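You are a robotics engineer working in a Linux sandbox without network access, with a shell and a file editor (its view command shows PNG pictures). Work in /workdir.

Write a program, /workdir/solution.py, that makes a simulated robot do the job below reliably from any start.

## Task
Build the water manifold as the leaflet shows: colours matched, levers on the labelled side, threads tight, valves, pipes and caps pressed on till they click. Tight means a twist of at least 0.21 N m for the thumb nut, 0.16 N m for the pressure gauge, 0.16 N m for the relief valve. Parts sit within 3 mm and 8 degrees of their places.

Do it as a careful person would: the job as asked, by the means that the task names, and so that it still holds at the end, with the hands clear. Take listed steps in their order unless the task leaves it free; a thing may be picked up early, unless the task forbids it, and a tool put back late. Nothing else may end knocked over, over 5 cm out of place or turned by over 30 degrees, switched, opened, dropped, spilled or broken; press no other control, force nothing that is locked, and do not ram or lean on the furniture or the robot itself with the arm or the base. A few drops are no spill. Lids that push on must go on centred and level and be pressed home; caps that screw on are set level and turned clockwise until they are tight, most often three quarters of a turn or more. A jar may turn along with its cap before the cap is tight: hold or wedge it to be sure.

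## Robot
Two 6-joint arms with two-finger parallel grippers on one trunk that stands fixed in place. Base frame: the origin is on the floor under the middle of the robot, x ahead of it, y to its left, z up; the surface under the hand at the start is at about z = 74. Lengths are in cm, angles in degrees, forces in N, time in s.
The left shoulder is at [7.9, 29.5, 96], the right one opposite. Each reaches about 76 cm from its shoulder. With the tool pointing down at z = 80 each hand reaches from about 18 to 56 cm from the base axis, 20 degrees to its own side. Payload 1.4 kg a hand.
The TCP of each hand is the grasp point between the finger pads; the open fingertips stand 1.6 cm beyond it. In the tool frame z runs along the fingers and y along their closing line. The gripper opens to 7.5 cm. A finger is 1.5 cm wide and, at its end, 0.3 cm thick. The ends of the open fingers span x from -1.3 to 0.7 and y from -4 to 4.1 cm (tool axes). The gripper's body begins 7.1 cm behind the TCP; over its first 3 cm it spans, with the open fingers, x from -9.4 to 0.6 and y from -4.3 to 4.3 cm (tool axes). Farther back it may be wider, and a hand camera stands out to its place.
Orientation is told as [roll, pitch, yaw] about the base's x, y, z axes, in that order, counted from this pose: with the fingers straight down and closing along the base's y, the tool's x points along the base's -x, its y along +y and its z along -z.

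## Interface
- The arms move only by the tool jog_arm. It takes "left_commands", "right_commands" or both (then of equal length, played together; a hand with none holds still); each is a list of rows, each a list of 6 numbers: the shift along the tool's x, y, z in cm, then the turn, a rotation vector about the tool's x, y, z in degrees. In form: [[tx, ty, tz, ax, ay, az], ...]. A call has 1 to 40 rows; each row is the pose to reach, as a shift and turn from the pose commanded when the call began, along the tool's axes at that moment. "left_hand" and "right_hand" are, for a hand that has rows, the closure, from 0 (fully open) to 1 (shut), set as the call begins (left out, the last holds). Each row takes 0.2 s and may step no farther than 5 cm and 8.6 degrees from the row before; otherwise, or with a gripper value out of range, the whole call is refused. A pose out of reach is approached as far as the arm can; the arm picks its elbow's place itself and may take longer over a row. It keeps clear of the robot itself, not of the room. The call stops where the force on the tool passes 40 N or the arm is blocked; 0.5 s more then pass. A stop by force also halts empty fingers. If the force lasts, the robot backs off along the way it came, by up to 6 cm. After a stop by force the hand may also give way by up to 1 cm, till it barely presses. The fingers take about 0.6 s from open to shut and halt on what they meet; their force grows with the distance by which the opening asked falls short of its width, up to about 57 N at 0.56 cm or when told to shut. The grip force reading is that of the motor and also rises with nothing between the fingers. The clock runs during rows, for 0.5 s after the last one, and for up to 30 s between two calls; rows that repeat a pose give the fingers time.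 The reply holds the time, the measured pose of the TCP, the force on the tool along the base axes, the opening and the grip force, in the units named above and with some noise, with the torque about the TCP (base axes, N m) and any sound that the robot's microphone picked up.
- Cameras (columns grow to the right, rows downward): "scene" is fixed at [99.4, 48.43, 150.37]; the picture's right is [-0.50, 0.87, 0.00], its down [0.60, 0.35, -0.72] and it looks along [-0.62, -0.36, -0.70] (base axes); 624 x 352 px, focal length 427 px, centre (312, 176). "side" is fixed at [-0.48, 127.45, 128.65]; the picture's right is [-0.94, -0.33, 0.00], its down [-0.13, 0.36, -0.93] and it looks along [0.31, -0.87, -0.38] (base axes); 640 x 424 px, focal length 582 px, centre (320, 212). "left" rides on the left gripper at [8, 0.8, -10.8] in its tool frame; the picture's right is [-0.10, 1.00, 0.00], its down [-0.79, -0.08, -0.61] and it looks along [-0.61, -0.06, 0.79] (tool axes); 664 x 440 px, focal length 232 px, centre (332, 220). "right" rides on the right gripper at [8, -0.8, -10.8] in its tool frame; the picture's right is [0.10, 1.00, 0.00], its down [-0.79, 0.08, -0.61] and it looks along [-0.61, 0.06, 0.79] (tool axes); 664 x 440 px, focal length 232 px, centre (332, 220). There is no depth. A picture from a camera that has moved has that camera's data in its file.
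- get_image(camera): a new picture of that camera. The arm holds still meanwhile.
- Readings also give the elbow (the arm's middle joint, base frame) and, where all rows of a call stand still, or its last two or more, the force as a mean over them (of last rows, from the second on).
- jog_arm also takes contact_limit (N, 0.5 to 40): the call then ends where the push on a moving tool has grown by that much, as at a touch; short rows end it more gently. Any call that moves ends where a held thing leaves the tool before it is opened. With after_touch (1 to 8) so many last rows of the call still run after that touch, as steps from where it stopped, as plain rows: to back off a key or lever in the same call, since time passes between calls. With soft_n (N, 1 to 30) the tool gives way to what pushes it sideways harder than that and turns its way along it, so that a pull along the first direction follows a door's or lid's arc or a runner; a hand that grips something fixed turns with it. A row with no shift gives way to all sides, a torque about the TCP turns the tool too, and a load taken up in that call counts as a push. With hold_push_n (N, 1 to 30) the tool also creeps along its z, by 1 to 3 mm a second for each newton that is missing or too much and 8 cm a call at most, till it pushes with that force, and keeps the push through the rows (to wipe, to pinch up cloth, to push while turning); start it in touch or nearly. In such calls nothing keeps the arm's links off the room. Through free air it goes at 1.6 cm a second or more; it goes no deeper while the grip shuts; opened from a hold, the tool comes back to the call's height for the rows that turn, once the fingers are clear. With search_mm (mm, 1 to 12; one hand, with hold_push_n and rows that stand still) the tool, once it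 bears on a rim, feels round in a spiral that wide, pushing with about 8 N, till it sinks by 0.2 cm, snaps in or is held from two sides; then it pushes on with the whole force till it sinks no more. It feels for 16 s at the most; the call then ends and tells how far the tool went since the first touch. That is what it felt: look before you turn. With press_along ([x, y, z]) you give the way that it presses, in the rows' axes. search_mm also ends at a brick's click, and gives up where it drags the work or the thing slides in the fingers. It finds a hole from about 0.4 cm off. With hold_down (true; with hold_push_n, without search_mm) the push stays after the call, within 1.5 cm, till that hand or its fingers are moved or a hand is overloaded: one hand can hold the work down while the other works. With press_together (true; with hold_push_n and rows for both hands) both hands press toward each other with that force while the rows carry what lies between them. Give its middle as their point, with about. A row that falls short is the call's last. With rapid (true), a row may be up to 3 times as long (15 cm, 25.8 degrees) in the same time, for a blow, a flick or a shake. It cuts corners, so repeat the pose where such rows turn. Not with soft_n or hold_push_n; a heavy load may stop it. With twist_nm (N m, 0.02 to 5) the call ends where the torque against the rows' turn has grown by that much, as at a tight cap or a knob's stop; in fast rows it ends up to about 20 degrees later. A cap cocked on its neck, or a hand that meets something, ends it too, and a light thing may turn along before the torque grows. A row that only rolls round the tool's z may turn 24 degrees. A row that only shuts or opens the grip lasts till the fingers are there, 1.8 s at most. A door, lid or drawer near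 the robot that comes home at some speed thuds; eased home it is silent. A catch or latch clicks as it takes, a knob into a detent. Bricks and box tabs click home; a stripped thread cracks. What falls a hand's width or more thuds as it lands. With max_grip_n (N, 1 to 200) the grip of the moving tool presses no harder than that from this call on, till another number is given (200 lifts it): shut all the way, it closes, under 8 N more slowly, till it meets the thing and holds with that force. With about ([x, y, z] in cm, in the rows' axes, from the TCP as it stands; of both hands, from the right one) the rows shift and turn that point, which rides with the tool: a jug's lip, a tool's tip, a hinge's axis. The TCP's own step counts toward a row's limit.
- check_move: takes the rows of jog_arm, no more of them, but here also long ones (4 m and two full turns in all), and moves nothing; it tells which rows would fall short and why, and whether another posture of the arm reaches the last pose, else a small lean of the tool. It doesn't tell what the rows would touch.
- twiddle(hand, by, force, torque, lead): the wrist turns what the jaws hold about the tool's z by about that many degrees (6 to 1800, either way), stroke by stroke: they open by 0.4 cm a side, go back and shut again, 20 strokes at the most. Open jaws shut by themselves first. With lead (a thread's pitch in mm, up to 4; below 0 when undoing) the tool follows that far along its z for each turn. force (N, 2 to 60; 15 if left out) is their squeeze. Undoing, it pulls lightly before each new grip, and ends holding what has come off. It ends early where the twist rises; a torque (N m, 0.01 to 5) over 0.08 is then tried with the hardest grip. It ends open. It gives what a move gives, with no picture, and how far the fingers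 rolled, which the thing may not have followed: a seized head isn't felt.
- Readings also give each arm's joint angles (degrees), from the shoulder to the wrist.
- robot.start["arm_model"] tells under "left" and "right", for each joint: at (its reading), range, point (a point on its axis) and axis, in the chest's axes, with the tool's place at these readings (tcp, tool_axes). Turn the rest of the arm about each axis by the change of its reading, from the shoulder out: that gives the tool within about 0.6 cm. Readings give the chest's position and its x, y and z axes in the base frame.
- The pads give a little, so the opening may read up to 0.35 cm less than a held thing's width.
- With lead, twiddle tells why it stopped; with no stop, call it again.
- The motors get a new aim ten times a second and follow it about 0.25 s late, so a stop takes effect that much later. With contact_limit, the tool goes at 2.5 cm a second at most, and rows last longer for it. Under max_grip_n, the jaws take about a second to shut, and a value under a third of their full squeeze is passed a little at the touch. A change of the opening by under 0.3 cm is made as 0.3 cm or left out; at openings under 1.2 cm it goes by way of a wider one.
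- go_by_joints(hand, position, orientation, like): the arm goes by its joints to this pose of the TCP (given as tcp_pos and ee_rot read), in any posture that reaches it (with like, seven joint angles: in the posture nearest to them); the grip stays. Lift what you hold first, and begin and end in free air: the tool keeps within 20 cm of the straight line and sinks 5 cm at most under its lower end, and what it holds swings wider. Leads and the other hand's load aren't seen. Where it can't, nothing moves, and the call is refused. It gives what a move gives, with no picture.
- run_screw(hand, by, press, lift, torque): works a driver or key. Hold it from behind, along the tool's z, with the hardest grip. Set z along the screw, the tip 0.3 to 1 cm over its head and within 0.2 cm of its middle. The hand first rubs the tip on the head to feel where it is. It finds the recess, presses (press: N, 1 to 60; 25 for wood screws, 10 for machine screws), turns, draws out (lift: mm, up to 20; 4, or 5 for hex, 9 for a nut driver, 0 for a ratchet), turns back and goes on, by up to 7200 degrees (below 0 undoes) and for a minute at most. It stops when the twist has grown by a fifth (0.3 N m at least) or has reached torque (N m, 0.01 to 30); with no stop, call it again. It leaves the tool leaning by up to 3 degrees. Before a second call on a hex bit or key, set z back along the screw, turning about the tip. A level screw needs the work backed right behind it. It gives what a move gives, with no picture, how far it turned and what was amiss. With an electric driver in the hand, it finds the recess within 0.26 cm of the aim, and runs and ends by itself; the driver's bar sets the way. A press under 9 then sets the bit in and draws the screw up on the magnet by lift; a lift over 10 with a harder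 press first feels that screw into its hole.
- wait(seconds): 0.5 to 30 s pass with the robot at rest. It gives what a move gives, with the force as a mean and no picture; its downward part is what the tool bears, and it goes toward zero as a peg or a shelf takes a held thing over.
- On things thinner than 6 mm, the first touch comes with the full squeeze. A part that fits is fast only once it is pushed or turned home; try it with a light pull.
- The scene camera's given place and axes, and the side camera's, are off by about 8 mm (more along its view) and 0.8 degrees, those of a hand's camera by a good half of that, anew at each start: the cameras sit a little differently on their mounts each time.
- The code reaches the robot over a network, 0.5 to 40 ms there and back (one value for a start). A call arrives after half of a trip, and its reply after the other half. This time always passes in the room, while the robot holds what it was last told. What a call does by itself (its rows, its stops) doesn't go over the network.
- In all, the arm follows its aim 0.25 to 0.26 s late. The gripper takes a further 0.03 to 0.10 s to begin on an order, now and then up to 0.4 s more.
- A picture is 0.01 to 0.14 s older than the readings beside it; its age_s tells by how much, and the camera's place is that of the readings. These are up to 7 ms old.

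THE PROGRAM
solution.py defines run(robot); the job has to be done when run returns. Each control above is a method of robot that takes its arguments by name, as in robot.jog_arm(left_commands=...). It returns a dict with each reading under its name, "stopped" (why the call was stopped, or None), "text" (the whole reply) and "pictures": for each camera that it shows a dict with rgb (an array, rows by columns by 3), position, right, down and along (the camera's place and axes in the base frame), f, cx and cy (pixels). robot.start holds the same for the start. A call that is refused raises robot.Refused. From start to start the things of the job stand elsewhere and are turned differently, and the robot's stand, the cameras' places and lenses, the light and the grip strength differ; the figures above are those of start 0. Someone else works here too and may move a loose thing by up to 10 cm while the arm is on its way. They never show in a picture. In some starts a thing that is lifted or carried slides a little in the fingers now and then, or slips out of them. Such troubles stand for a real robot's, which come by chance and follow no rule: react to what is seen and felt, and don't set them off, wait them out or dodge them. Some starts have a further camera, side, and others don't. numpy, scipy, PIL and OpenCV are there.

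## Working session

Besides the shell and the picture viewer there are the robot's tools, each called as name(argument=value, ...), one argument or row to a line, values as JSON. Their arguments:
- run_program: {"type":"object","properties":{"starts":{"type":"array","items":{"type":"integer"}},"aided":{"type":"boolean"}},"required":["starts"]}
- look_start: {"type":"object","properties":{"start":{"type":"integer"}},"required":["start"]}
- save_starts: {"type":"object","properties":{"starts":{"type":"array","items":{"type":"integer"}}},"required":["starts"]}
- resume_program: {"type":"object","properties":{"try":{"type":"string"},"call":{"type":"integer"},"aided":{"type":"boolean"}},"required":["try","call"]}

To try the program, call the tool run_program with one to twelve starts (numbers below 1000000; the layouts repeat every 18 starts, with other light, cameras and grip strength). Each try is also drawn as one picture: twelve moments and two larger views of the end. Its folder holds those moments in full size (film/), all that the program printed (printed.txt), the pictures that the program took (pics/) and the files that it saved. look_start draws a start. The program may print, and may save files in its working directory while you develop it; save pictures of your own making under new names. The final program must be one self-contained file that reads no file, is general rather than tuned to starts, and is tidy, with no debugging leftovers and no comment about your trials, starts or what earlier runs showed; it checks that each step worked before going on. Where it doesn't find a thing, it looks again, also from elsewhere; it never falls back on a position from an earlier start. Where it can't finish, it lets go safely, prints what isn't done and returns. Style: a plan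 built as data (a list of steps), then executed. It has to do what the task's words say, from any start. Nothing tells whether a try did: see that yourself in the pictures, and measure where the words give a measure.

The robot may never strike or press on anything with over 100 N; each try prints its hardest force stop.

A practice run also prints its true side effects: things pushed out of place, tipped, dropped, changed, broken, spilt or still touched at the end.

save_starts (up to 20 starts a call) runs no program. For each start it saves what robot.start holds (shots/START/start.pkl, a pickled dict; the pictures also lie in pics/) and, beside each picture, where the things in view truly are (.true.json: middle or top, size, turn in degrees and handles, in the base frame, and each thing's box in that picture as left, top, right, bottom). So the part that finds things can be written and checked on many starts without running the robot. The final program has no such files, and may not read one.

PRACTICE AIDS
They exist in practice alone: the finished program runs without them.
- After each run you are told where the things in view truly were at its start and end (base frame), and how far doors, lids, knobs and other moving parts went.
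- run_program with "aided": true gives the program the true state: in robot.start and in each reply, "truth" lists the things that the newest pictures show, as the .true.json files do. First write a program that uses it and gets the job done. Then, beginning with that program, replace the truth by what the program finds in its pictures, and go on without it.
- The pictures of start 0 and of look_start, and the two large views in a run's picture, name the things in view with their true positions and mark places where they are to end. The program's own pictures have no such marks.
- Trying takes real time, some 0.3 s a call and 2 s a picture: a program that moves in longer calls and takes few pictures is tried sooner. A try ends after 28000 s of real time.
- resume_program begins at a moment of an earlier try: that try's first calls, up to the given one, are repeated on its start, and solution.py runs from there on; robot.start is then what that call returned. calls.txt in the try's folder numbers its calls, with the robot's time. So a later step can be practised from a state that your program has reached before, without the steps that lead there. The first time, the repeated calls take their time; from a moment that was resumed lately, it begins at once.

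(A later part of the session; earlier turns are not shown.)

View /workdir/tmp/m0.png

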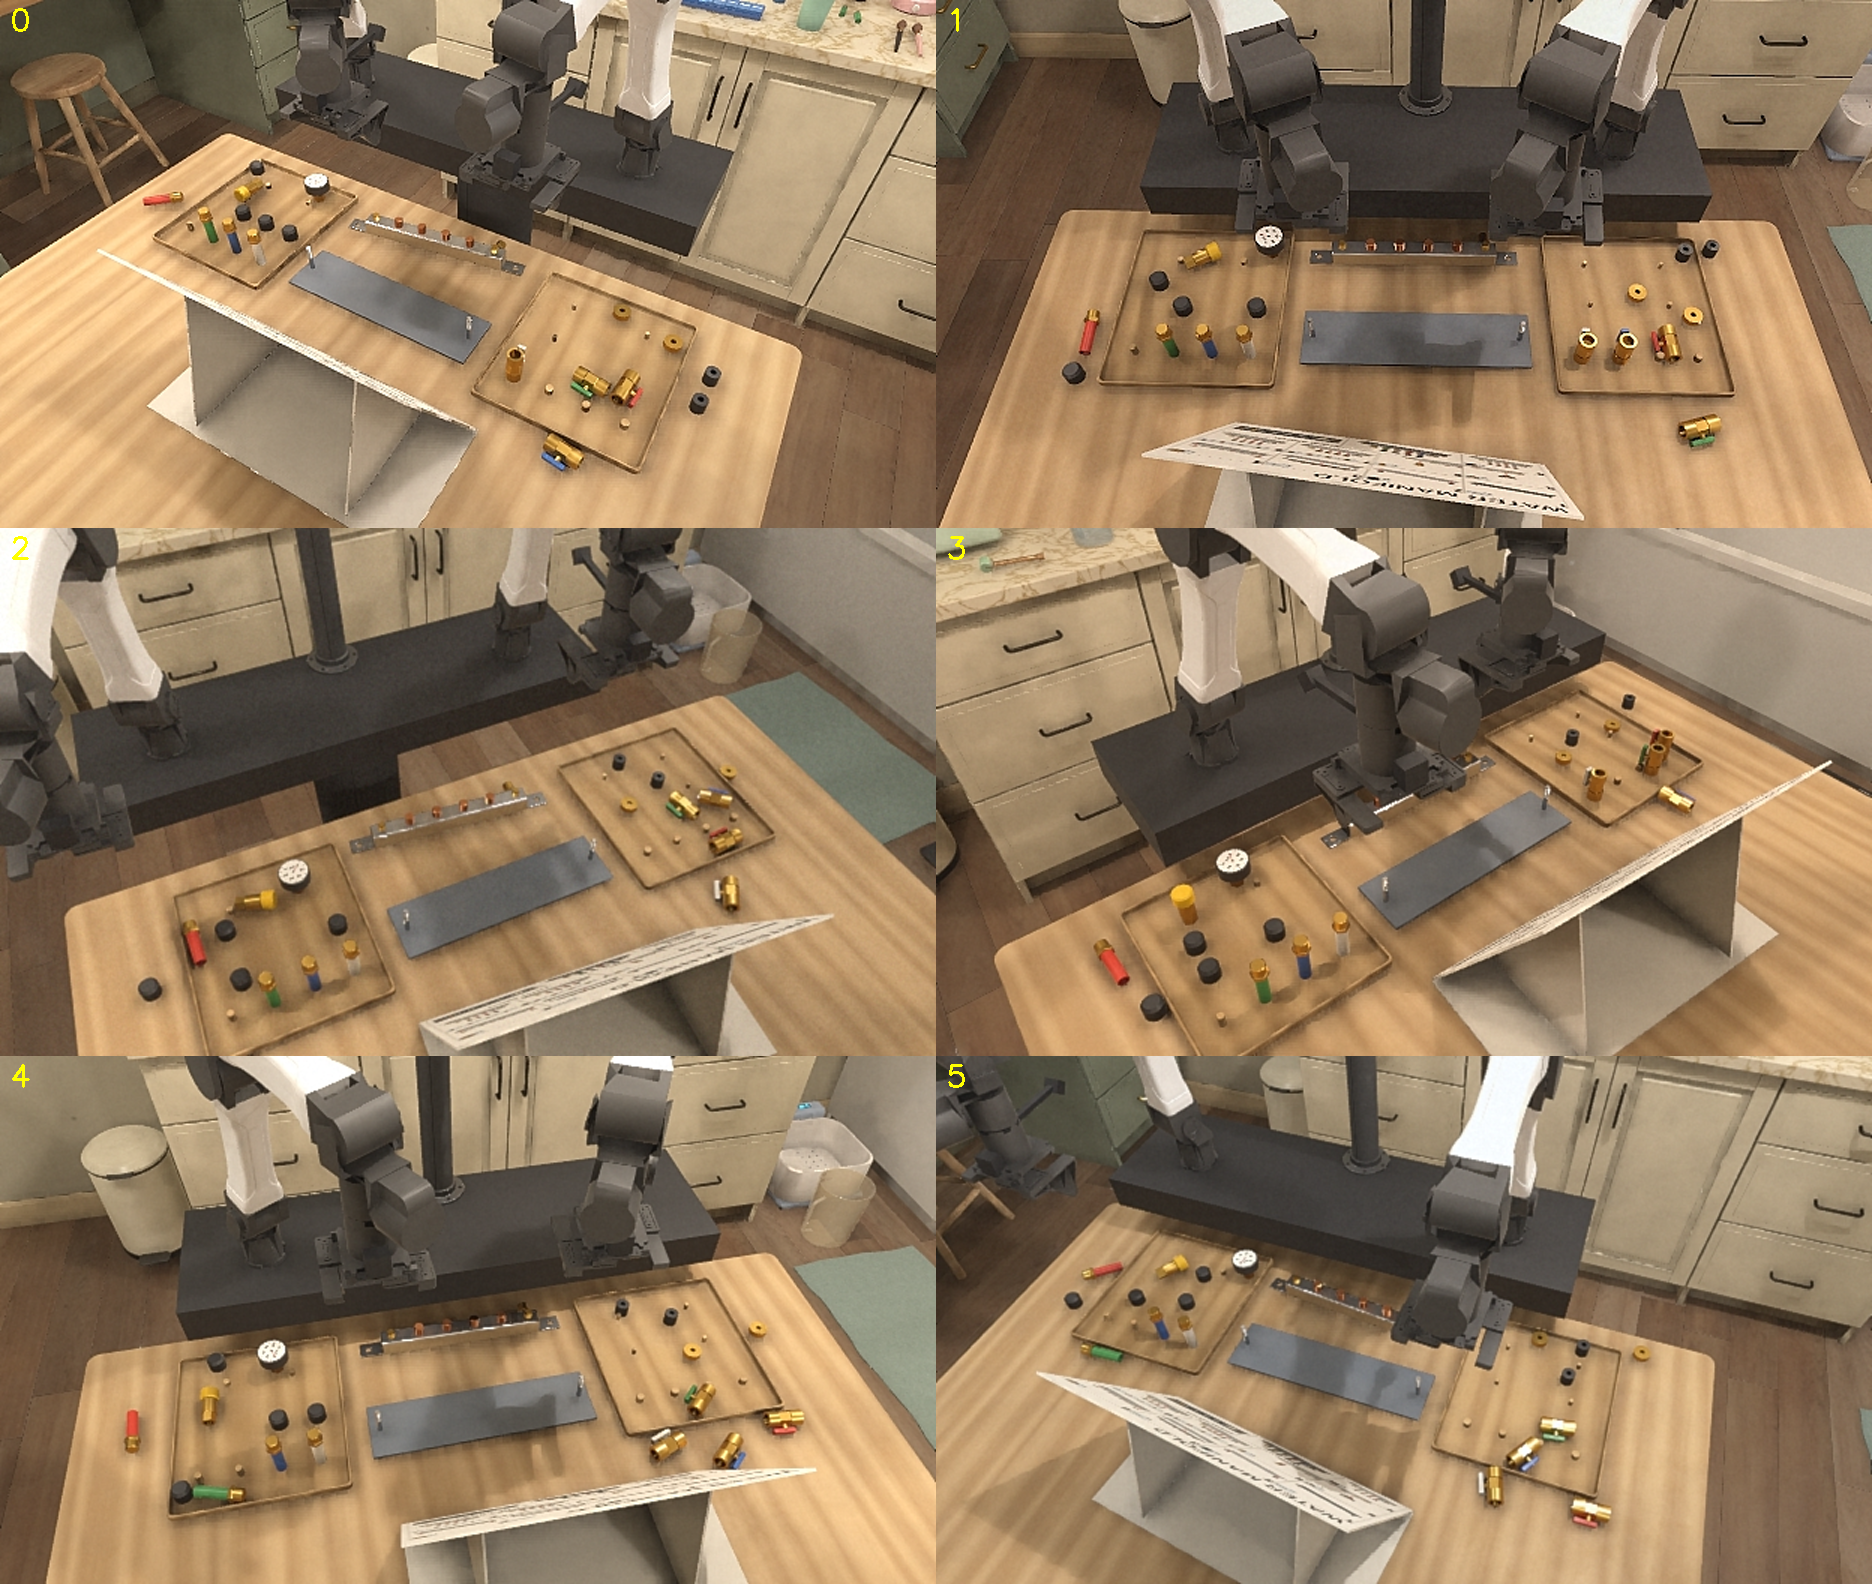

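View /workdir/tmp/m1.png

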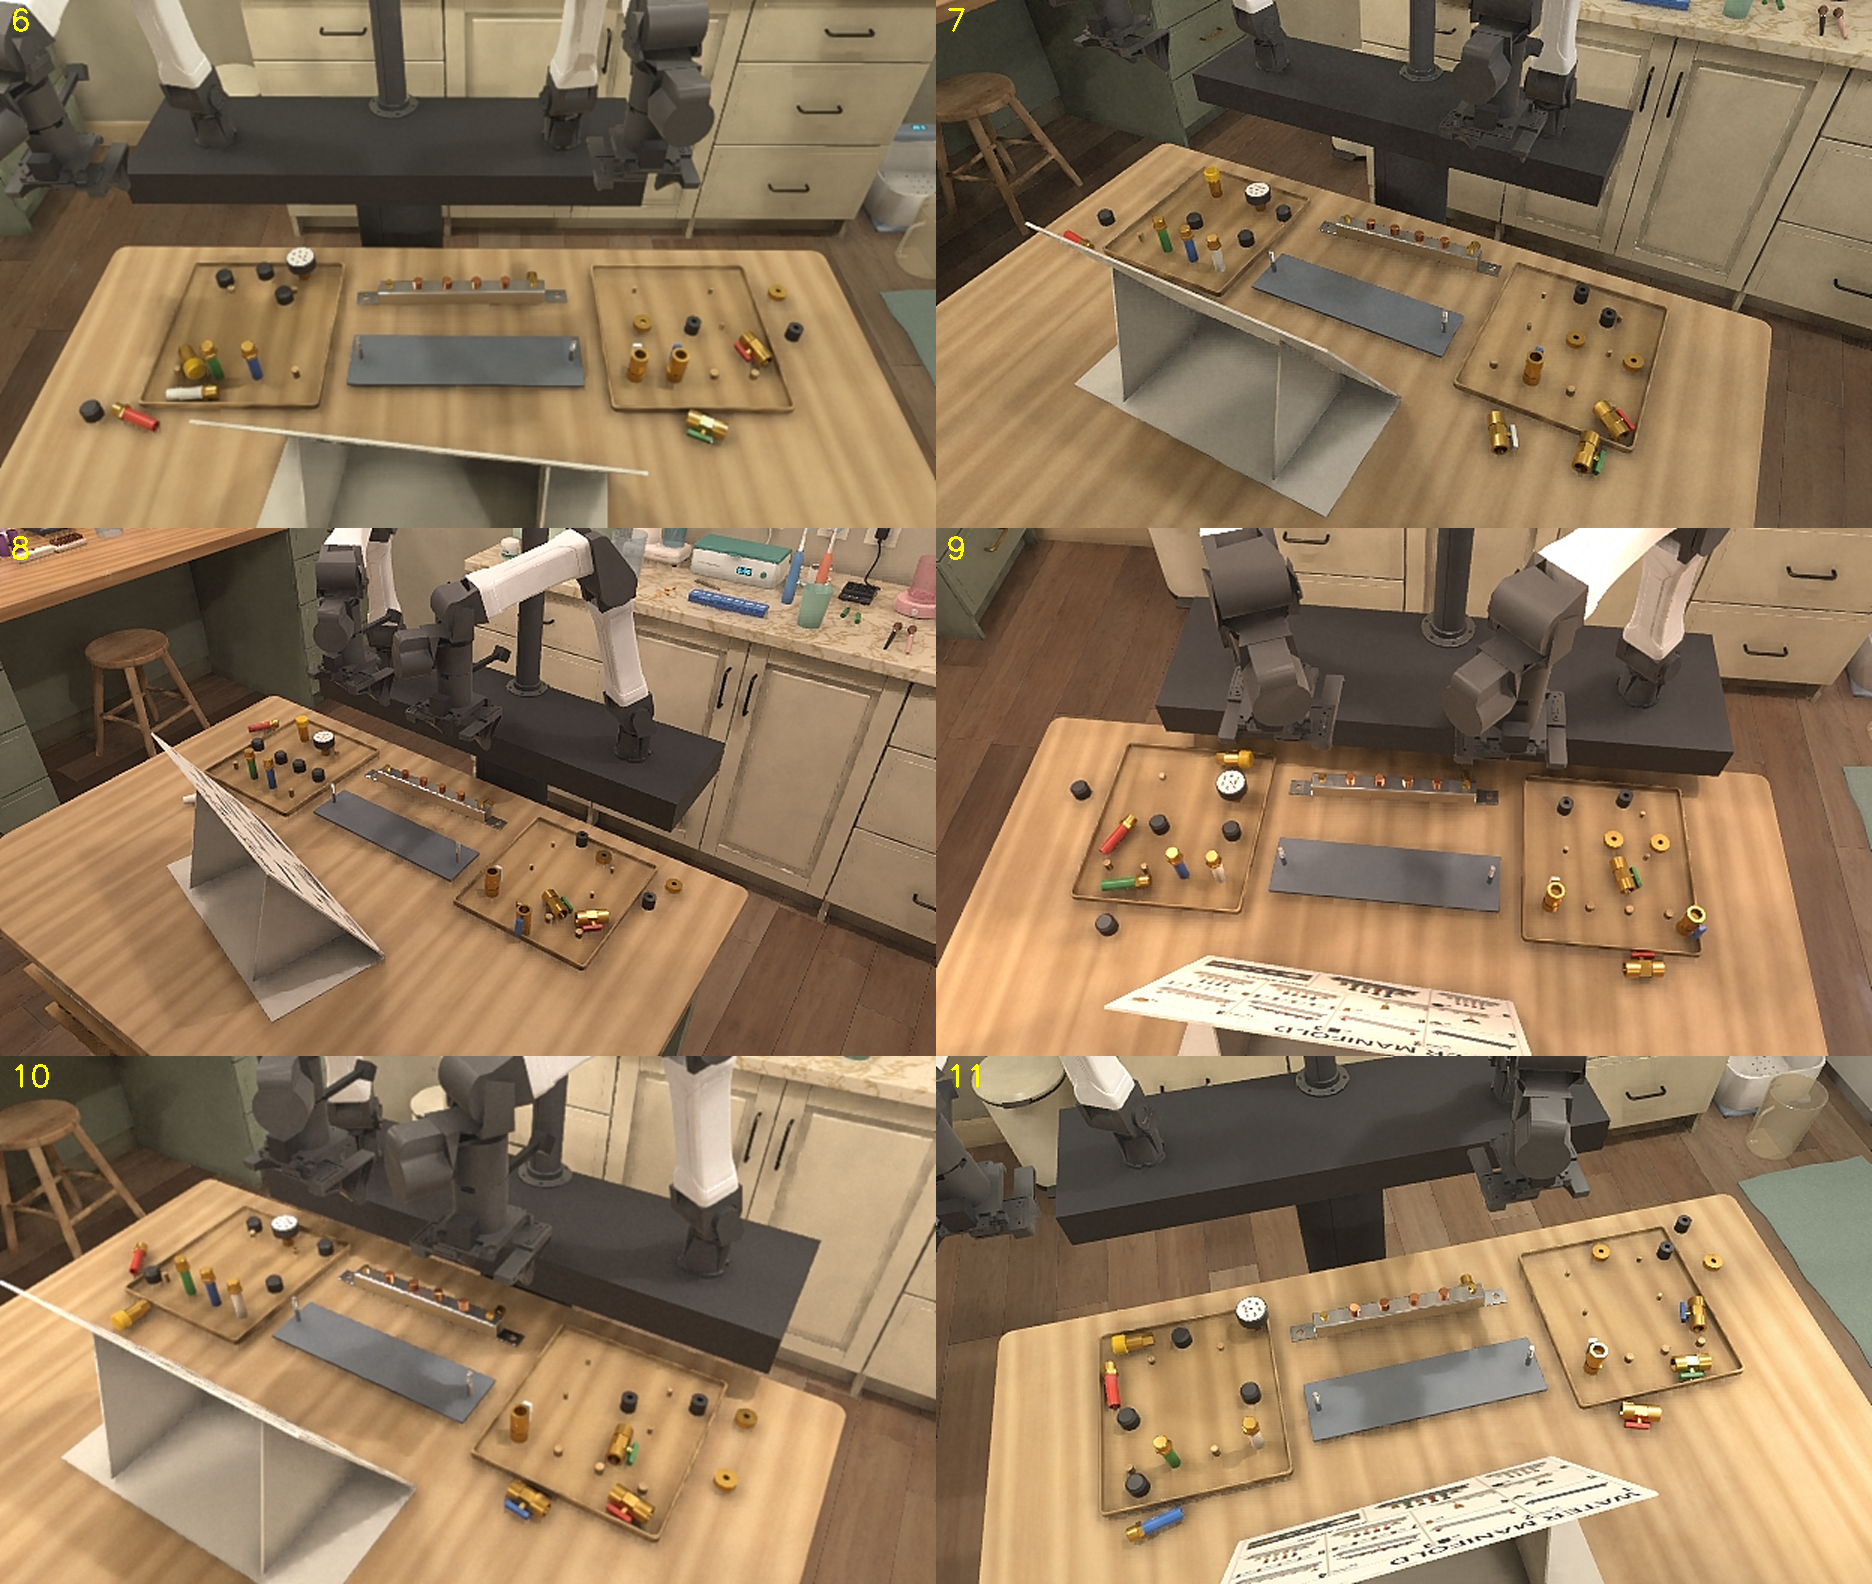

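View /workdir/tmp/m2.png

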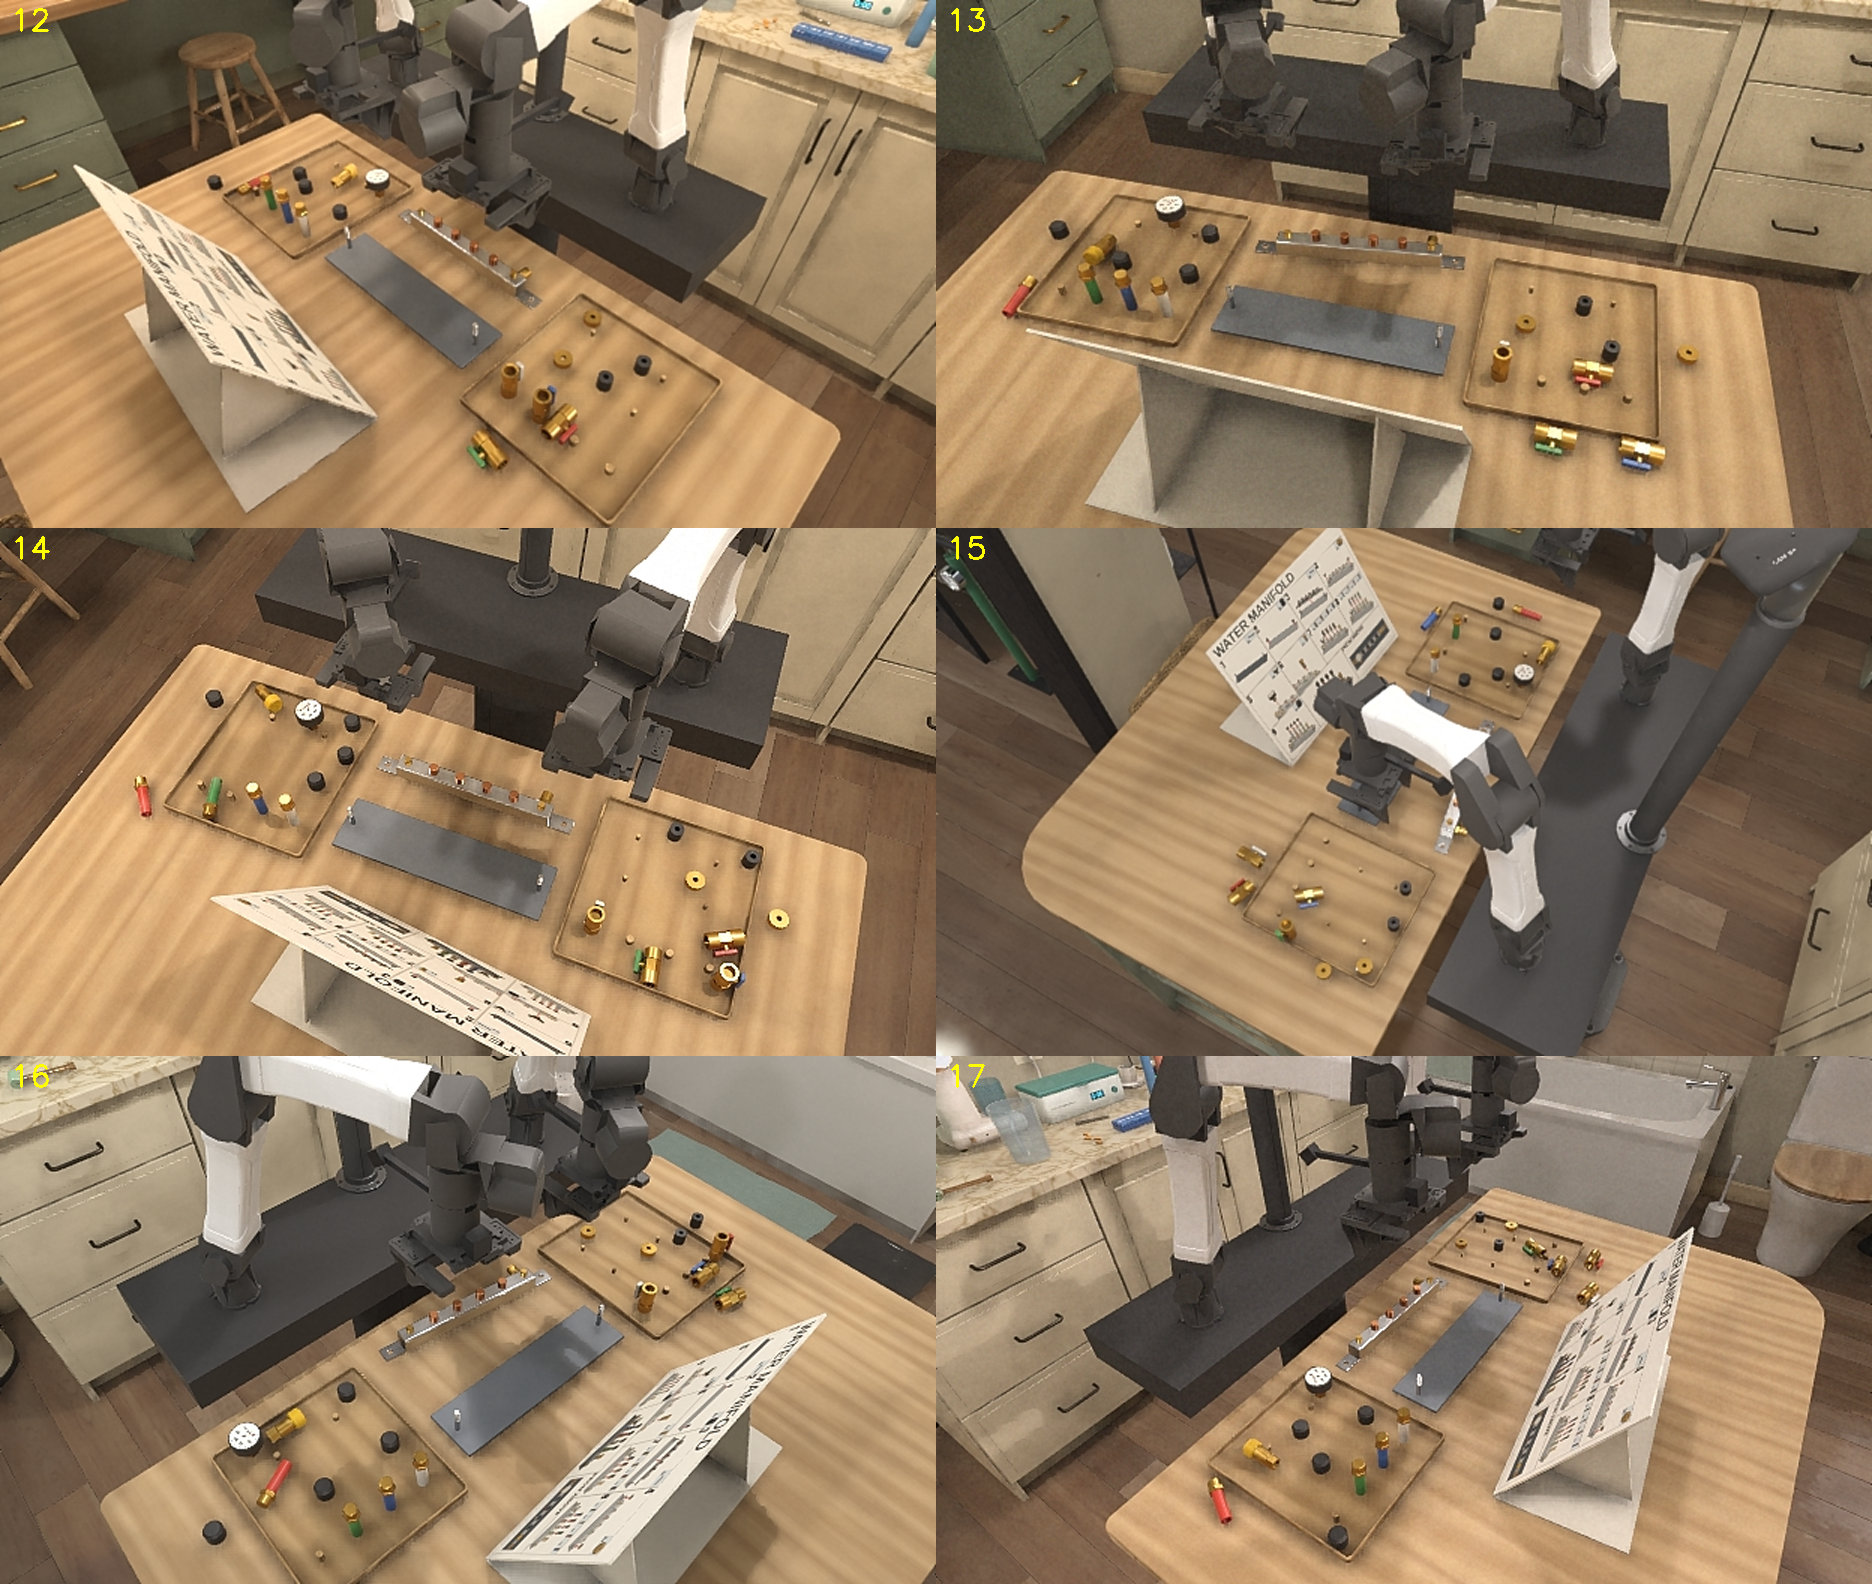

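```bash
cd /workdir; cat > solution.py <<'E'
import numpy as np, time, os, sys
from scipy.spatial.transform import Rotation as Rot
def run(robot):
    print(os.getcwd(), sys.version, os.listdir('.'), os.path.exists('/workdir/shots'), os.cpu_count())
    print([a for a in dir(robot) if not a.startswith('_')])
    t=time.time()
    r=robot.go_by_joints(hand='right',position=[33,-30,97],orientation=[0,0,0]); print(r['text'], list(r.keys()), list(r.get('pictures',{}).keys()), time.time()-t)
    for p,o in (([50,4,88],[0,-55,0]),([55,14,90],[0,-55,0]),([55,0,90],[0,-55,0]),([52,14,82],[0,-45,0]),([52,0,82],[0,-45,0])):
        t=time.time()
        try:
            r=robot.go_by_joints(hand='left',position=[p[0]-4,p[1],p[2]+2],orientation=o); print(r['text'],time.time()-t)
        except robot.Refused as e: print('refused',e); continue
        t=time.time()
        r=robot.get_image(camera='left'); print(list(r.keys()), time.time()-t)
    t=time.time()
    r=robot.jog_arm(left_commands=[[0,0,-1,0,0,0],[0,0,-2,0,0,0]]); print(r['text'], list(r.keys()), list(r.get('pictures',{}).keys()), time.time()-t)
    r=robot.check_move(left_commands=[[0,0,-1,0,0,0],[0,0,60,0,0,0]]); print(r)
E
```

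```text
(no output)
```

run_program(
  starts=[0],
  aided=true,
)

```text
start 0: the program ran to its end; ended at 7 s after 13 calls; force stops 0; side effects: none; picture: runs/002_start0/film.png
truly, at the start (base frame, cm): mounting plate middle [45.5, 4.0, 76.7], turned -90.0 degrees; manifold bar middle [28.7, 3.0, 76.1], turned -82.0 degrees; spacer sleeve middle [34.3, 53.0, 75.1], turned -124.0 degrees; spacer sleeve middle [39.8, 52.7, 75.1], turned 149.0 degrees; thumb nut middle [31.5, 46.4, 75.2], turned -84.0 degrees; thumb nut middle [29.4, 37.6, 75.2], turned 178.0 degrees; blue lever valve middle [56.5, 39.4, 75.0], turned -8.0 degrees; blue pipe middle [48.5, -25.7, 77.8], turned -90.0 degrees; test cap middle [41.0, -20.1, 75.5], turned -90.0 degrees; red lever valve middle [42.7, 43.4, 75.4], turned 85.0 degrees; red pipe middle [45.1, -47.8, 74.9], turned -139.0 degrees; test cap middle [41.0, -25.7, 75.5], turned -90.0 degrees; white lever valve middle [47.5, 28.1, 76.9], turned -90.0 degrees; white pipe middle [48.5, -20.1, 77.8], turned -90.0 degrees; test cap middle [41.0, -31.3, 75.5], turned -90.0 degrees; green lever valve middle [44.7, 38.4, 75.4], turned -9.0 degrees
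truly, at the end (base frame, cm): mounting plate middle [45.5, 4.0, 76.7], turned -90.0 degrees; manifold bar middle [28.7, 3.0, 76.1], turned -82.0 degrees; spacer sleeve middle [34.3, 53.0, 75.1], turned -124.0 degrees; spacer sleeve middle [39.8, 52.7, 75.1], turned 149.0 degrees; thumb nut middle [31.5, 46.4, 75.2], turned -84.0 degrees; thumb nut middle [29.4, 37.6, 75.2], turned 178.0 degrees; blue lever valve middle [56.5, 39.4, 75.0], turned -8.0 degrees; blue pipe middle [48.5, -25.7, 77.8], turned -90.0 degrees; test cap middle [41.0, -20.1, 75.5], turned -90.0 degrees; red lever valve middle [42.7, 43.4, 75.4], turned 85.0 degrees; red pipe middle [45.1, -47.8, 74.9], turned -139.0 degrees; test cap middle [41.0, -25.7, 75.5], turned -90.0 degrees; white lever valve middle [47.5, 28.1, 76.9], turned -90.0 degrees; white pipe middle [48.5, -20.1, 77.8], turned -90.0 degrees; test cap middle [41.0, -31.3, 75.5], turned -90.0 degrees; green lever valve middle [44.7, 38.4, 75.4], turned -9.0 degrees
opped': None, 'text': 'left hand would fall short: row 2 (row 2: the arm is stretched; short by 35.4 cm and 0.0 degrees; no clear posture reaches the last pose from here)', 'left hand would fall short': 'row 2 (row 2: the arm is stretched; short by 35.4 cm and 0.0 degrees; no clear posture reaches the last pose from here)', 'truth': [{'name': 'mounting plate', 'centre': [45.5, 4.0, 76.7], 'size': [33.6, 9.0, 5.5], 'yaw': -90.0, 'tilt': 0, 'foot_top_z': [74.0, 79.5]}, {'name': 'manifold bar', 'centre': [28.7, 3.0, 76.1], 'size': [33.2, 5.2, 4.3], 'yaw': -82.0, 'tilt': 0, 'foot_top_z': [74.0, 78.3]}, {'name': 'spacer sleeve', 'centre': [34.3, 53.0, 75.1], 'size': [2.2, 2.2, 2.2], 'yaw': -124.0, 'tilt': 0, 'foot_top_z': [74.0, 76.2]}, {'name': 'spacer sleeve', 'centre':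 [39.8, 52.7, 75.1], 'size': [2.2, 2.2, 2.2], 'yaw': 149.0, 'tilt': 0, 'foot_top_z': [74.0, 76.2]}, {'name': 'thumb nut', 'centre': [31.5, 46.4, 75.2], 'size': [2.8, 2.8, 1.6], 'yaw': -84.0, 'tilt': 0, 'foot_top_z': [74.4, 76.0]}, {'name': 'thumb nut', 'centre': [29.4, 37.6, 75.2], 'size': [2.8, 2.8, 1.6], 'yaw': 178.0, 'tilt': 0, 'foot_top_z': [74.4, 76.0]}, {'name': 'blue lever valve', 'centre': [56.5, 39.4, 75.0], 'size': [2.4, 3.5, 5.0], 'yaw': -8.0, 'tilt': 90, 'foot_top_z': [73.4, 76.6]}, {'name': 'blue pipe', 'centre': [48.5, -25.7, 77.8], 'size': [2.3, 2.0, 6.9], 'yaw': -90.0, 'tilt': 0, 'foot_top_z': [74.4, 81.3]}, {'name': 'test cap', 'centre': [41.0, -20.1, 75.5], 'size': [2.7, 2.7, 2.2], 'yaw': -90.0, 'tilt': 0, 'foot_top_z': [74.4, 76.6]}, {'name': 'red lever valve', 'centre': [42.7, 43.4, 75.4], 'size': [2.4, 3.5, 5.0], 'yaw': 85.0, 'tilt': 90, 'foot_top_z': [73.8, 77.0]}, {'name': 'red pipe', 'centre': [45.1, -47.8, 74.9], 'size': [2.3, 2.0, 6.9], 'yaw': -139.0, 'tilt': 88, 'foot_top_z': [73.8, 76.1]}, {'name': 'test cap', 'centre': [41.0, -25.7, 75.5], 'size': [2.7, 2.7, 2.2], 'yaw': -90.0, 'tilt': 0, 'foot_top_z': [74.4, 76.6]}, {'name': 'white lever valve', 'centre': [47.5, 28.1, 76.9], 'size': [2.4, 3.5, 5.0], 'yaw': -90.0, 'tilt': 0, 'foot_top_z': [74.4, 79.4]}, {'name': 'white pipe', 'centre': [48.5, -20.1, 77.8], 'size': [2.3, 2.0, 6.9], 'yaw': -90.0, 'tilt': 0, 'foot_top_z': [74.4, 81.3]}, {'name': 'test cap', 'centre': [41.0, -31.3, 75.5], 'size': [2.7, 2.7, 2.2], 'yaw': -90.0, 'tilt': 0, 'foot_top_z': [74.4, 76.6]}, {'name': 'green lever valve', 'centre': [44.7, 38.4, 75.4], 'size': [2.4, 3.5, 5.0], 'yaw': -9.0, 'tilt': 90, 'foot_top_z': [73.8, 77.0]}], 'pictures': {}}
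```

```bash
cd /workdir; ls -R runs | head -60; cut -c1-400 runs/002_start0/printed.txt | head -70; cut -c1-200 runs/002_start0/calls.txt
```

```text
runs:
002_start0

runs/002_start0:
calls.txt
film
film.png
pics
printed.txt
solution.py

runs/002_start0/film:
00_0s.png
01_0s.png
02_0s.png
03_5s.png
04_5s.png
05_5s.png
06_5s.png
07_5s.png
08_5s.png
09_7s.png
10_7s.png
11_7s.png

runs/002_start0/pics:
000_left.json
000_left.png
000_right.json
000_right.png
000_scene.json
000_scene.png
000_side.json
000_side.png
003_left.json
003_left.png
005_left.json
005_left.png
007_left.json
007_left.png
010_left.json
010_left.png
012_left.json
012_left.png
/workdir/runs/002_start0 3.13.15 (main, Aug  5 2026, 12:25:43) [GCC 15.3.0] ['.link', 'solution.py', 'printed.txt', 'pics'] True 2
['Refused', 'start']
time: 1.1
left_tcp_pos: [32.9, 21.88, 95.7]
left_ee_rot: [0.2, -0.1, -0.1]
left_ft_force: [-0.2, 1.1, -0.6]
left_moment: [0.04, -0.01, -0.02]
left_width: 7.5
left_gripper_force: 0.0
left_joint angles: [14.6, 11.3, 0.0, 97.3, 71.3, 90.2, 14.6]
left_elbow: [12.89, 28.2, 121.91]
right_tcp_pos: [33.28, -30.05, 96.89]
right_ee_rot: [-0.6, -0.3, 0.1]
right_ft_force: [2.9, 0.9, 2.6]
right_moment: [-0.05, 0.02, -0.05]
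right_width: 7.5
right_gripper_force: 0.1
right_joint angles: [0.3, 9.5, 0.0, 96.7, 73.5, 90.6, 0.1]
right_elbow: [12.4, -29.99, 121.99]
chest position: [-0.0, 0.01, 96.0]
chest axes: [[1.0, -0.0001, 0.0], [0.0001, 1.0, 0.0], [0.0, 0.0, 1.0]] ['stopped', 'text', 'time', 'left_tcp_pos', 'left_ee_rot', 'left_ft_force', 'left_moment', 'left_width', 'left_gripper_force', 'left_joint angles', 'left_elbow', 'right_tcp_pos', 'right_ee_rot', 'right_ft_force', 'right_moment', 'right_width', 'right_gripper_force', 'right_joint angles', 'right_elbow', 'chest position', 'chest 
time: 2.3
left_tcp_pos: [46.1, 3.91, 90.49]
left_ee_rot: [-1.2, -55.2, 0.7]
left_ft_force: [3.2, -3.1, 1.3]
left_moment: [0.12, 0.09, -0.06]
left_width: 7.5
left_gripper_force: 0.0
left_joint angles: [41.8, 20.6, 0.0, 111.9, 0.1, 122.7, 27.2]
left_elbow: [14.39, 22.49, 120.7]
right_tcp_pos: [33.25, -30.12, 96.9]
right_ee_rot: [-0.6, -0.2, 0.0]
right_ft_force: [2.3, 0.1, 0.4]
right_moment: [-0.03, 0.0, -0.04]
right_width: 7.5
right_gripper_force: 0.0
right_joint angles: [0.1, 9.5, 0.0, 96.7, 73.6, 90.6, 0.1]
right_elbow: [12.4, -29.99, 121.99]
chest position: [-0.0, 0.01, 96.0]
chest axes: [[1.0, -0.0001, 0.0], [0.0001, 1.0, 0.0], [0.0, 0.0, 1.0]] 0.7596261501312256
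['stopped', 'text', 'taken', 'truth', 'pictures'] 0.5135281085968018
time: 3.2
left_tcp_pos: [51.01, 13.86, 91.9]
left_ee_rot: [-0.3, -54.9, 0.3]
left_ft_force: [2.7, -2.6, 0.5]
left_moment: [0.02, 0.01, 0.08]
left_width: 7.5
left_gripper_force: 0.1
left_joint angles: [25.4, 16.2, 0.0, 115.3, -3.7, 110.5, 15.4]
left_elbow: [14.5, 26.02, 121.31]
right_tcp_pos: [33.25, -30.09, 96.89]
right_ee_rot: [-0.6, -0.1, 0.0]
right_ft_force: [0.8, 0.6, -0.6]
right_moment: [-0.03, 0.01, -0.04]
right_width: 7.5
right_gripper_force: 0.0
right_joint angles: [0.2, 9.6, 0.0, 96.7, 73.6, 90.6, 0.2]
right_elbow: [12.4, -29.99, 121.99]
chest position: [-0.0, 0.01, 96.0]
chest axes: [[1.0, 0.0, 0.0], [0.0, 1.0, 0.0], [0.0, 0.0, 1.0]] 0.5936620235443115
['stopped', 'text', 'taken', 'truth', 'pictures'] 0.38390374183654785
time: 4.2
left_tcp_pos: [50.84, 0.16, 92.18]
left_ee_rot: [-0.5, -54.9, 0.2]
left_ft_force: [-3.8, 5.2, -1.3]
left_moment: [-0.06, -0.03, -0.11]
left_width: 7.5
left_gripper_force: 0.0
left_joint angles: [41.4, 31.3, 0.0, 91.3, 10.2, 122.5, 26.9]
left_elbow: [17.8, 19.61, 118.61]
1 1.1 s go_by_joints
2 2.3 s go_by_joints
3 2.3 s get_image
4 3.2 s go_by_joints
5 3.2 s get_image
6 4.2 s go_by_joints
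7 4.2 s get_image
8 5.3 s go_by_joints
9 5.3 s get_image
10 6.3 s go_by_joints
11 6.3 s get_image
12 7.2 s jog_arm
13 7.2 s check_move
```

```bash
cd /workdir; tail -n +90 runs/002_start0/printed.txt | cut -c1-300 | grep -v "^right_\|^chest pos"; python3 -c "
import cv2, numpy as np
ims=[cv2.imread(f'runs/002_start0/pics/{k}_left.png')[::-1,::-1] for k in ['003','005','007','012']]
cv2.imwrite('tmp/a.png',np.vstack([np.hstack(ims[:2]),np.hstack(ims[2:])]))
"; cat runs/002_start0/pics/005_left.json
```

```text
left_elbow: [17.29, 24.6, 120.2]
chest axes: [[1.0, 0.0, 0.0], [0.0, 1.0, 0.0], [0.0, 0.0, 1.0]] 0.6913433074951172
['stopped', 'text', 'taken', 'truth', 'pictures'] 0.4697568416595459
time: 6.3
left_tcp_pos: [47.9, 0.12, 84.21]
left_ee_rot: [-0.3, -44.9, 0.0]
left_ft_force: [-0.4, 0.0, -0.6]
left_moment: [-0.07, -0.02, -0.11]
left_width: 7.5
left_gripper_force: 0.0
left_joint angles: [41.8, 37.4, 0.0, 94.6, 11.3, 117.8, 32.3]
left_elbow: [19.4, 18.0, 117.0]
chest axes: [[1.0, 0.0, 0.0], [0.0, 1.0, 0.0], [0.0, 0.0, 1.0]] 0.6125760078430176
['stopped', 'text', 'taken', 'truth', 'pictures'] 0.3657853603363037
time: 7.2
left_tcp_pos: [46.79, 0.02, 85.14]
left_ee_rot: [0.0, -44.7, -0.1]
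left_ft_force: [2.1, -2.5, -0.5]
left_moment: [0.02, -0.02, 0.0]
left_width: 7.5
left_gripper_force: 0.0
left_joint angles: [42.9, 35.2, 0.0, 95.8, 13.0, 118.5, 33.3]
left_elbow: [18.6, 18.3, 117.6]
left joints allow a turn about the tool's z of: [150.0, -80.0]
chest axes: [[1.0, 0.0, 0.0], [0.0, 1.0, 0.0], [0.0, 0.0, 1.0]] ['stopped', 'text', 'time', 'left_tcp_pos', 'left_ee_rot', 'left_ft_force', 'left_moment', 'left_width', 'left_gripper_force', 'left_joint angles', 'left_elbow', 'right_tcp_pos', 'right_ee_rot', 'right_ft_force', 'right_moment', 'right_
{'stopped': None, 'text': 'left hand would fall short: row 2 (row 2: the arm is stretched; short by 35.4 cm and 0.0 degrees; no clear posture reaches the last pose from here)', 'left hand would fall short': 'row 2 (row 2: the arm is stretched; short by 35.4 cm and 0.0 degrees; no clear posture reach
{"position": [37.55, 14.64, 91.53], "right": [0.0546, 0.9956, 0.0765], "down": [-0.0478, -0.0739, 0.9961], "along": [0.9974, -0.058, 0.0436], "f": 232.4, "cx": 332.0, "cy": 220.0, "age_s": 0.019}
```

View /workdir/tmp/a.png

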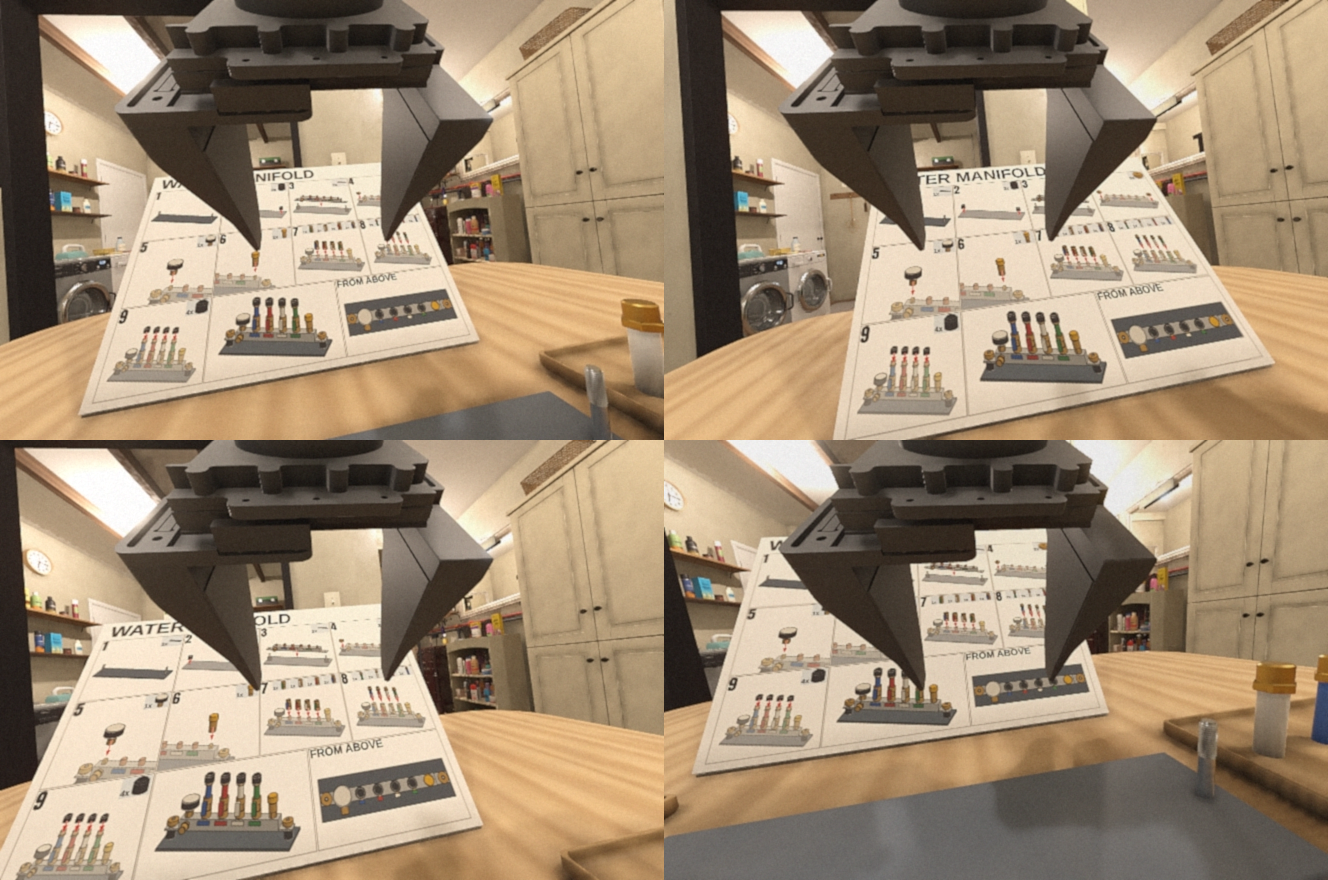

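```bash
cd /workdir; cat > dev.py <<'E'
import numpy as np, json, cv2, pickle
def loadpic(path):
    d=json.load(open(path.replace('.png','.json'))); d={k:(np.array(v) if isinstance(v,list) else v) for k,v in d.items()}
    d['rgb']=cv2.imread(path)[:,:,::-1].copy(); return d
def ray(c,u,v):
    d=c['along']+c['right']*(u-c['cx'])/c['f']+c['down']*(v-c['cy'])/c['f']; return d/np.linalg.norm(d)
def hit(c,u,v,z):
    d=ray(c,u,v); return c['position']+d*(z-c['position'][2])/d[2]
def tri(obs):
    A=np.zeros((3,3));b=np.zeros(3)
    for c,u,v in obs:
        d=ray(c,u,v);M=np.eye(3)-np.outer(d,d);A+=M;b+=M@c['position']
    return np.linalg.solve(A,b)
E
python3 -c "
from dev import *
s=loadpic('shots/0/pics/000_side.png');c=loadpic('shots/0/pics/000_scene.png')
print(hit(s,515/2.4,598/2.4,74),hit(s,690/2.4,452/2.4,74))
print(tri([(s,340/2.4,303/2.4),(c,760/2.4,688/2.4)]),tri([(s,563/2.4,220/2.4),(c,157/2.4,401/2.4)]))
"
```

```text
[58.6446381  28.56539842 74.        ] [ 58.61638302 -12.29840449  74.        ]
[ 71.59644915  32.92828416 100.18263445] [ 74.18701068 -14.86248384  99.75313906]
```

```bash
cd /workdir; cat > solution.py <<'E'
import numpy as np
def run(robot):
    n=np.array([-0.875,0,0.485]); up=np.array([0.485,0,0.875])
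    for hand,ys in (('left',(21,11)),('right',(3,-6))):
        other='right' if hand=='left' else 'left'
        robot.go_by_joints(hand=other,position=[33,-33 if other=='right' else 33,97],orientation=[0,0,0])
        for y in ys:
            for h in (30,21,13):
                p=np.array([58.6,y,74])+up*h+n*4.5
                try:
                    robot.go_by_joints(hand=hand,position=list(p+n*4),orientation=[0,-50,0])
                    r=robot.go_by_joints(hand=hand,position=list(p),orientation=[0,-50,0])
                    robot.get_image(camera=hand)
                    robot.go_by_joints(hand=hand,position=list(p+n*4),orientation=[0,-50,0])
                except robot.Refused as e: print('refused',e)
E
```

```text
(no output)
```

run_program(
  starts=[0],
)

```text
start 0: the program ran to its end; ended at 23 s after 36 calls; force stops 0; side effects: none; picture: runs/003_start0/film.png
truly, at the start (base frame, cm): mounting plate middle [45.5, 4.0, 76.7], turned -90.0 degrees; manifold bar middle [28.7, 3.0, 76.1], turned -82.0 degrees; spacer sleeve middle [34.3, 53.0, 75.1], turned -124.0 degrees; spacer sleeve middle [39.8, 52.7, 75.1], turned 149.0 degrees; thumb nut middle [31.5, 46.4, 75.2], turned -84.0 degrees; thumb nut middle [29.4, 37.6, 75.2], turned 178.0 degrees; blue lever valve middle [56.5, 39.4, 75.0], turned -8.0 degrees; blue pipe middle [48.5, -25.7, 77.8], turned -90.0 degrees; test cap middle [41.0, -20.1, 75.5], turned -90.0 degrees; red lever valve middle [42.7, 43.4, 75.4], turned 85.0 degrees; red pipe middle [45.1, -47.8, 74.9], turned -139.0 degrees; test cap middle [41.0, -25.7, 75.5], turned -90.0 degrees; white lever valve middle [47.5, 28.1, 76.9], turned -90.0 degrees; white pipe middle [48.5, -20.1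, 77.8], turned -90.0 degrees; test cap middle [41.0, -31.3, 75.5], turned -90.0 degrees; green lever valve middle [44.7, 38.4, 75.4], turned -9.0 degrees
truly, at the end (base frame, cm): mounting plate middle [45.5, 4.0, 76.7], turned -90.0 degrees; manifold bar middle [28.7, 3.0, 76.1], turned -82.0 degrees; spacer sleeve middle [34.3, 53.0, 75.1], turned -124.0 degrees; spacer sleeve middle [39.8, 52.7, 75.1], turned 149.0 degrees; thumb nut middle [31.5, 46.4, 75.2], turned -84.0 degrees; thumb nut middle [29.4, 37.6, 75.2], turned 178.0 degrees; blue lever valve middle [56.5, 39.4, 75.0], turned -8.0 degrees; blue pipe middle [48.5, -25.7, 77.8], turned -90.0 degrees; test cap middle [41.0, -20.1, 75.5], turned -90.0 degrees; red lever valve middle [42.7, 43.4, 75.4], turned 85.0 degrees; red pipe middle [45.1, -47.8, 74.9], turned -139.0 degrees; test cap middle [41.0, -25.7, 75.5], turned -90.0 degrees; white lever valve middle [47.5, 28.1, 76.9], turned -90.0 degrees; white pipe middle [48.5, -20.1, 77.8], turned -90.0 degrees; test cap middle [41.0, -31.3, 75.5], turned -90.0 degrees; green lever valve middle [44.7, 38.4, 75.4], turned -9.0 degrees
refused it found no way there; nothing moved
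refused it found no way there; nothing moved
refused it found no way there; nothing moved
refused it found no way there; nothing moved
refused it found no way there; nothing moved
```

```bash
cd /workdir; ls runs/003_start0/pics | grep png; python3 -c "
import cv2, numpy as np,glob
fs=[f for f in sorted(glob.glob('runs/003_start0/pics/*.png')) if '000_' not in f]
ims=[cv2.resize(cv2.imread(f)[::-1,::-1][170:,20:640],None,fx=1.5,fy=1.5,interpolation=cv2.INTER_CUBIC) for f in fs]
while len(ims)%2: ims.append(ims[0]*0)
cv2.imwrite('tmp/a.png',np.vstack([np.hstack(ims[i:i+2]) for i in range(0,len(ims),2)]))
"
```

```text
000_left.png
000_right.png
000_scene.png
000_side.png
006_left.png
011_left.png
016_left.png
021_left.png
029_right.png
034_right.png
039_right.png
```

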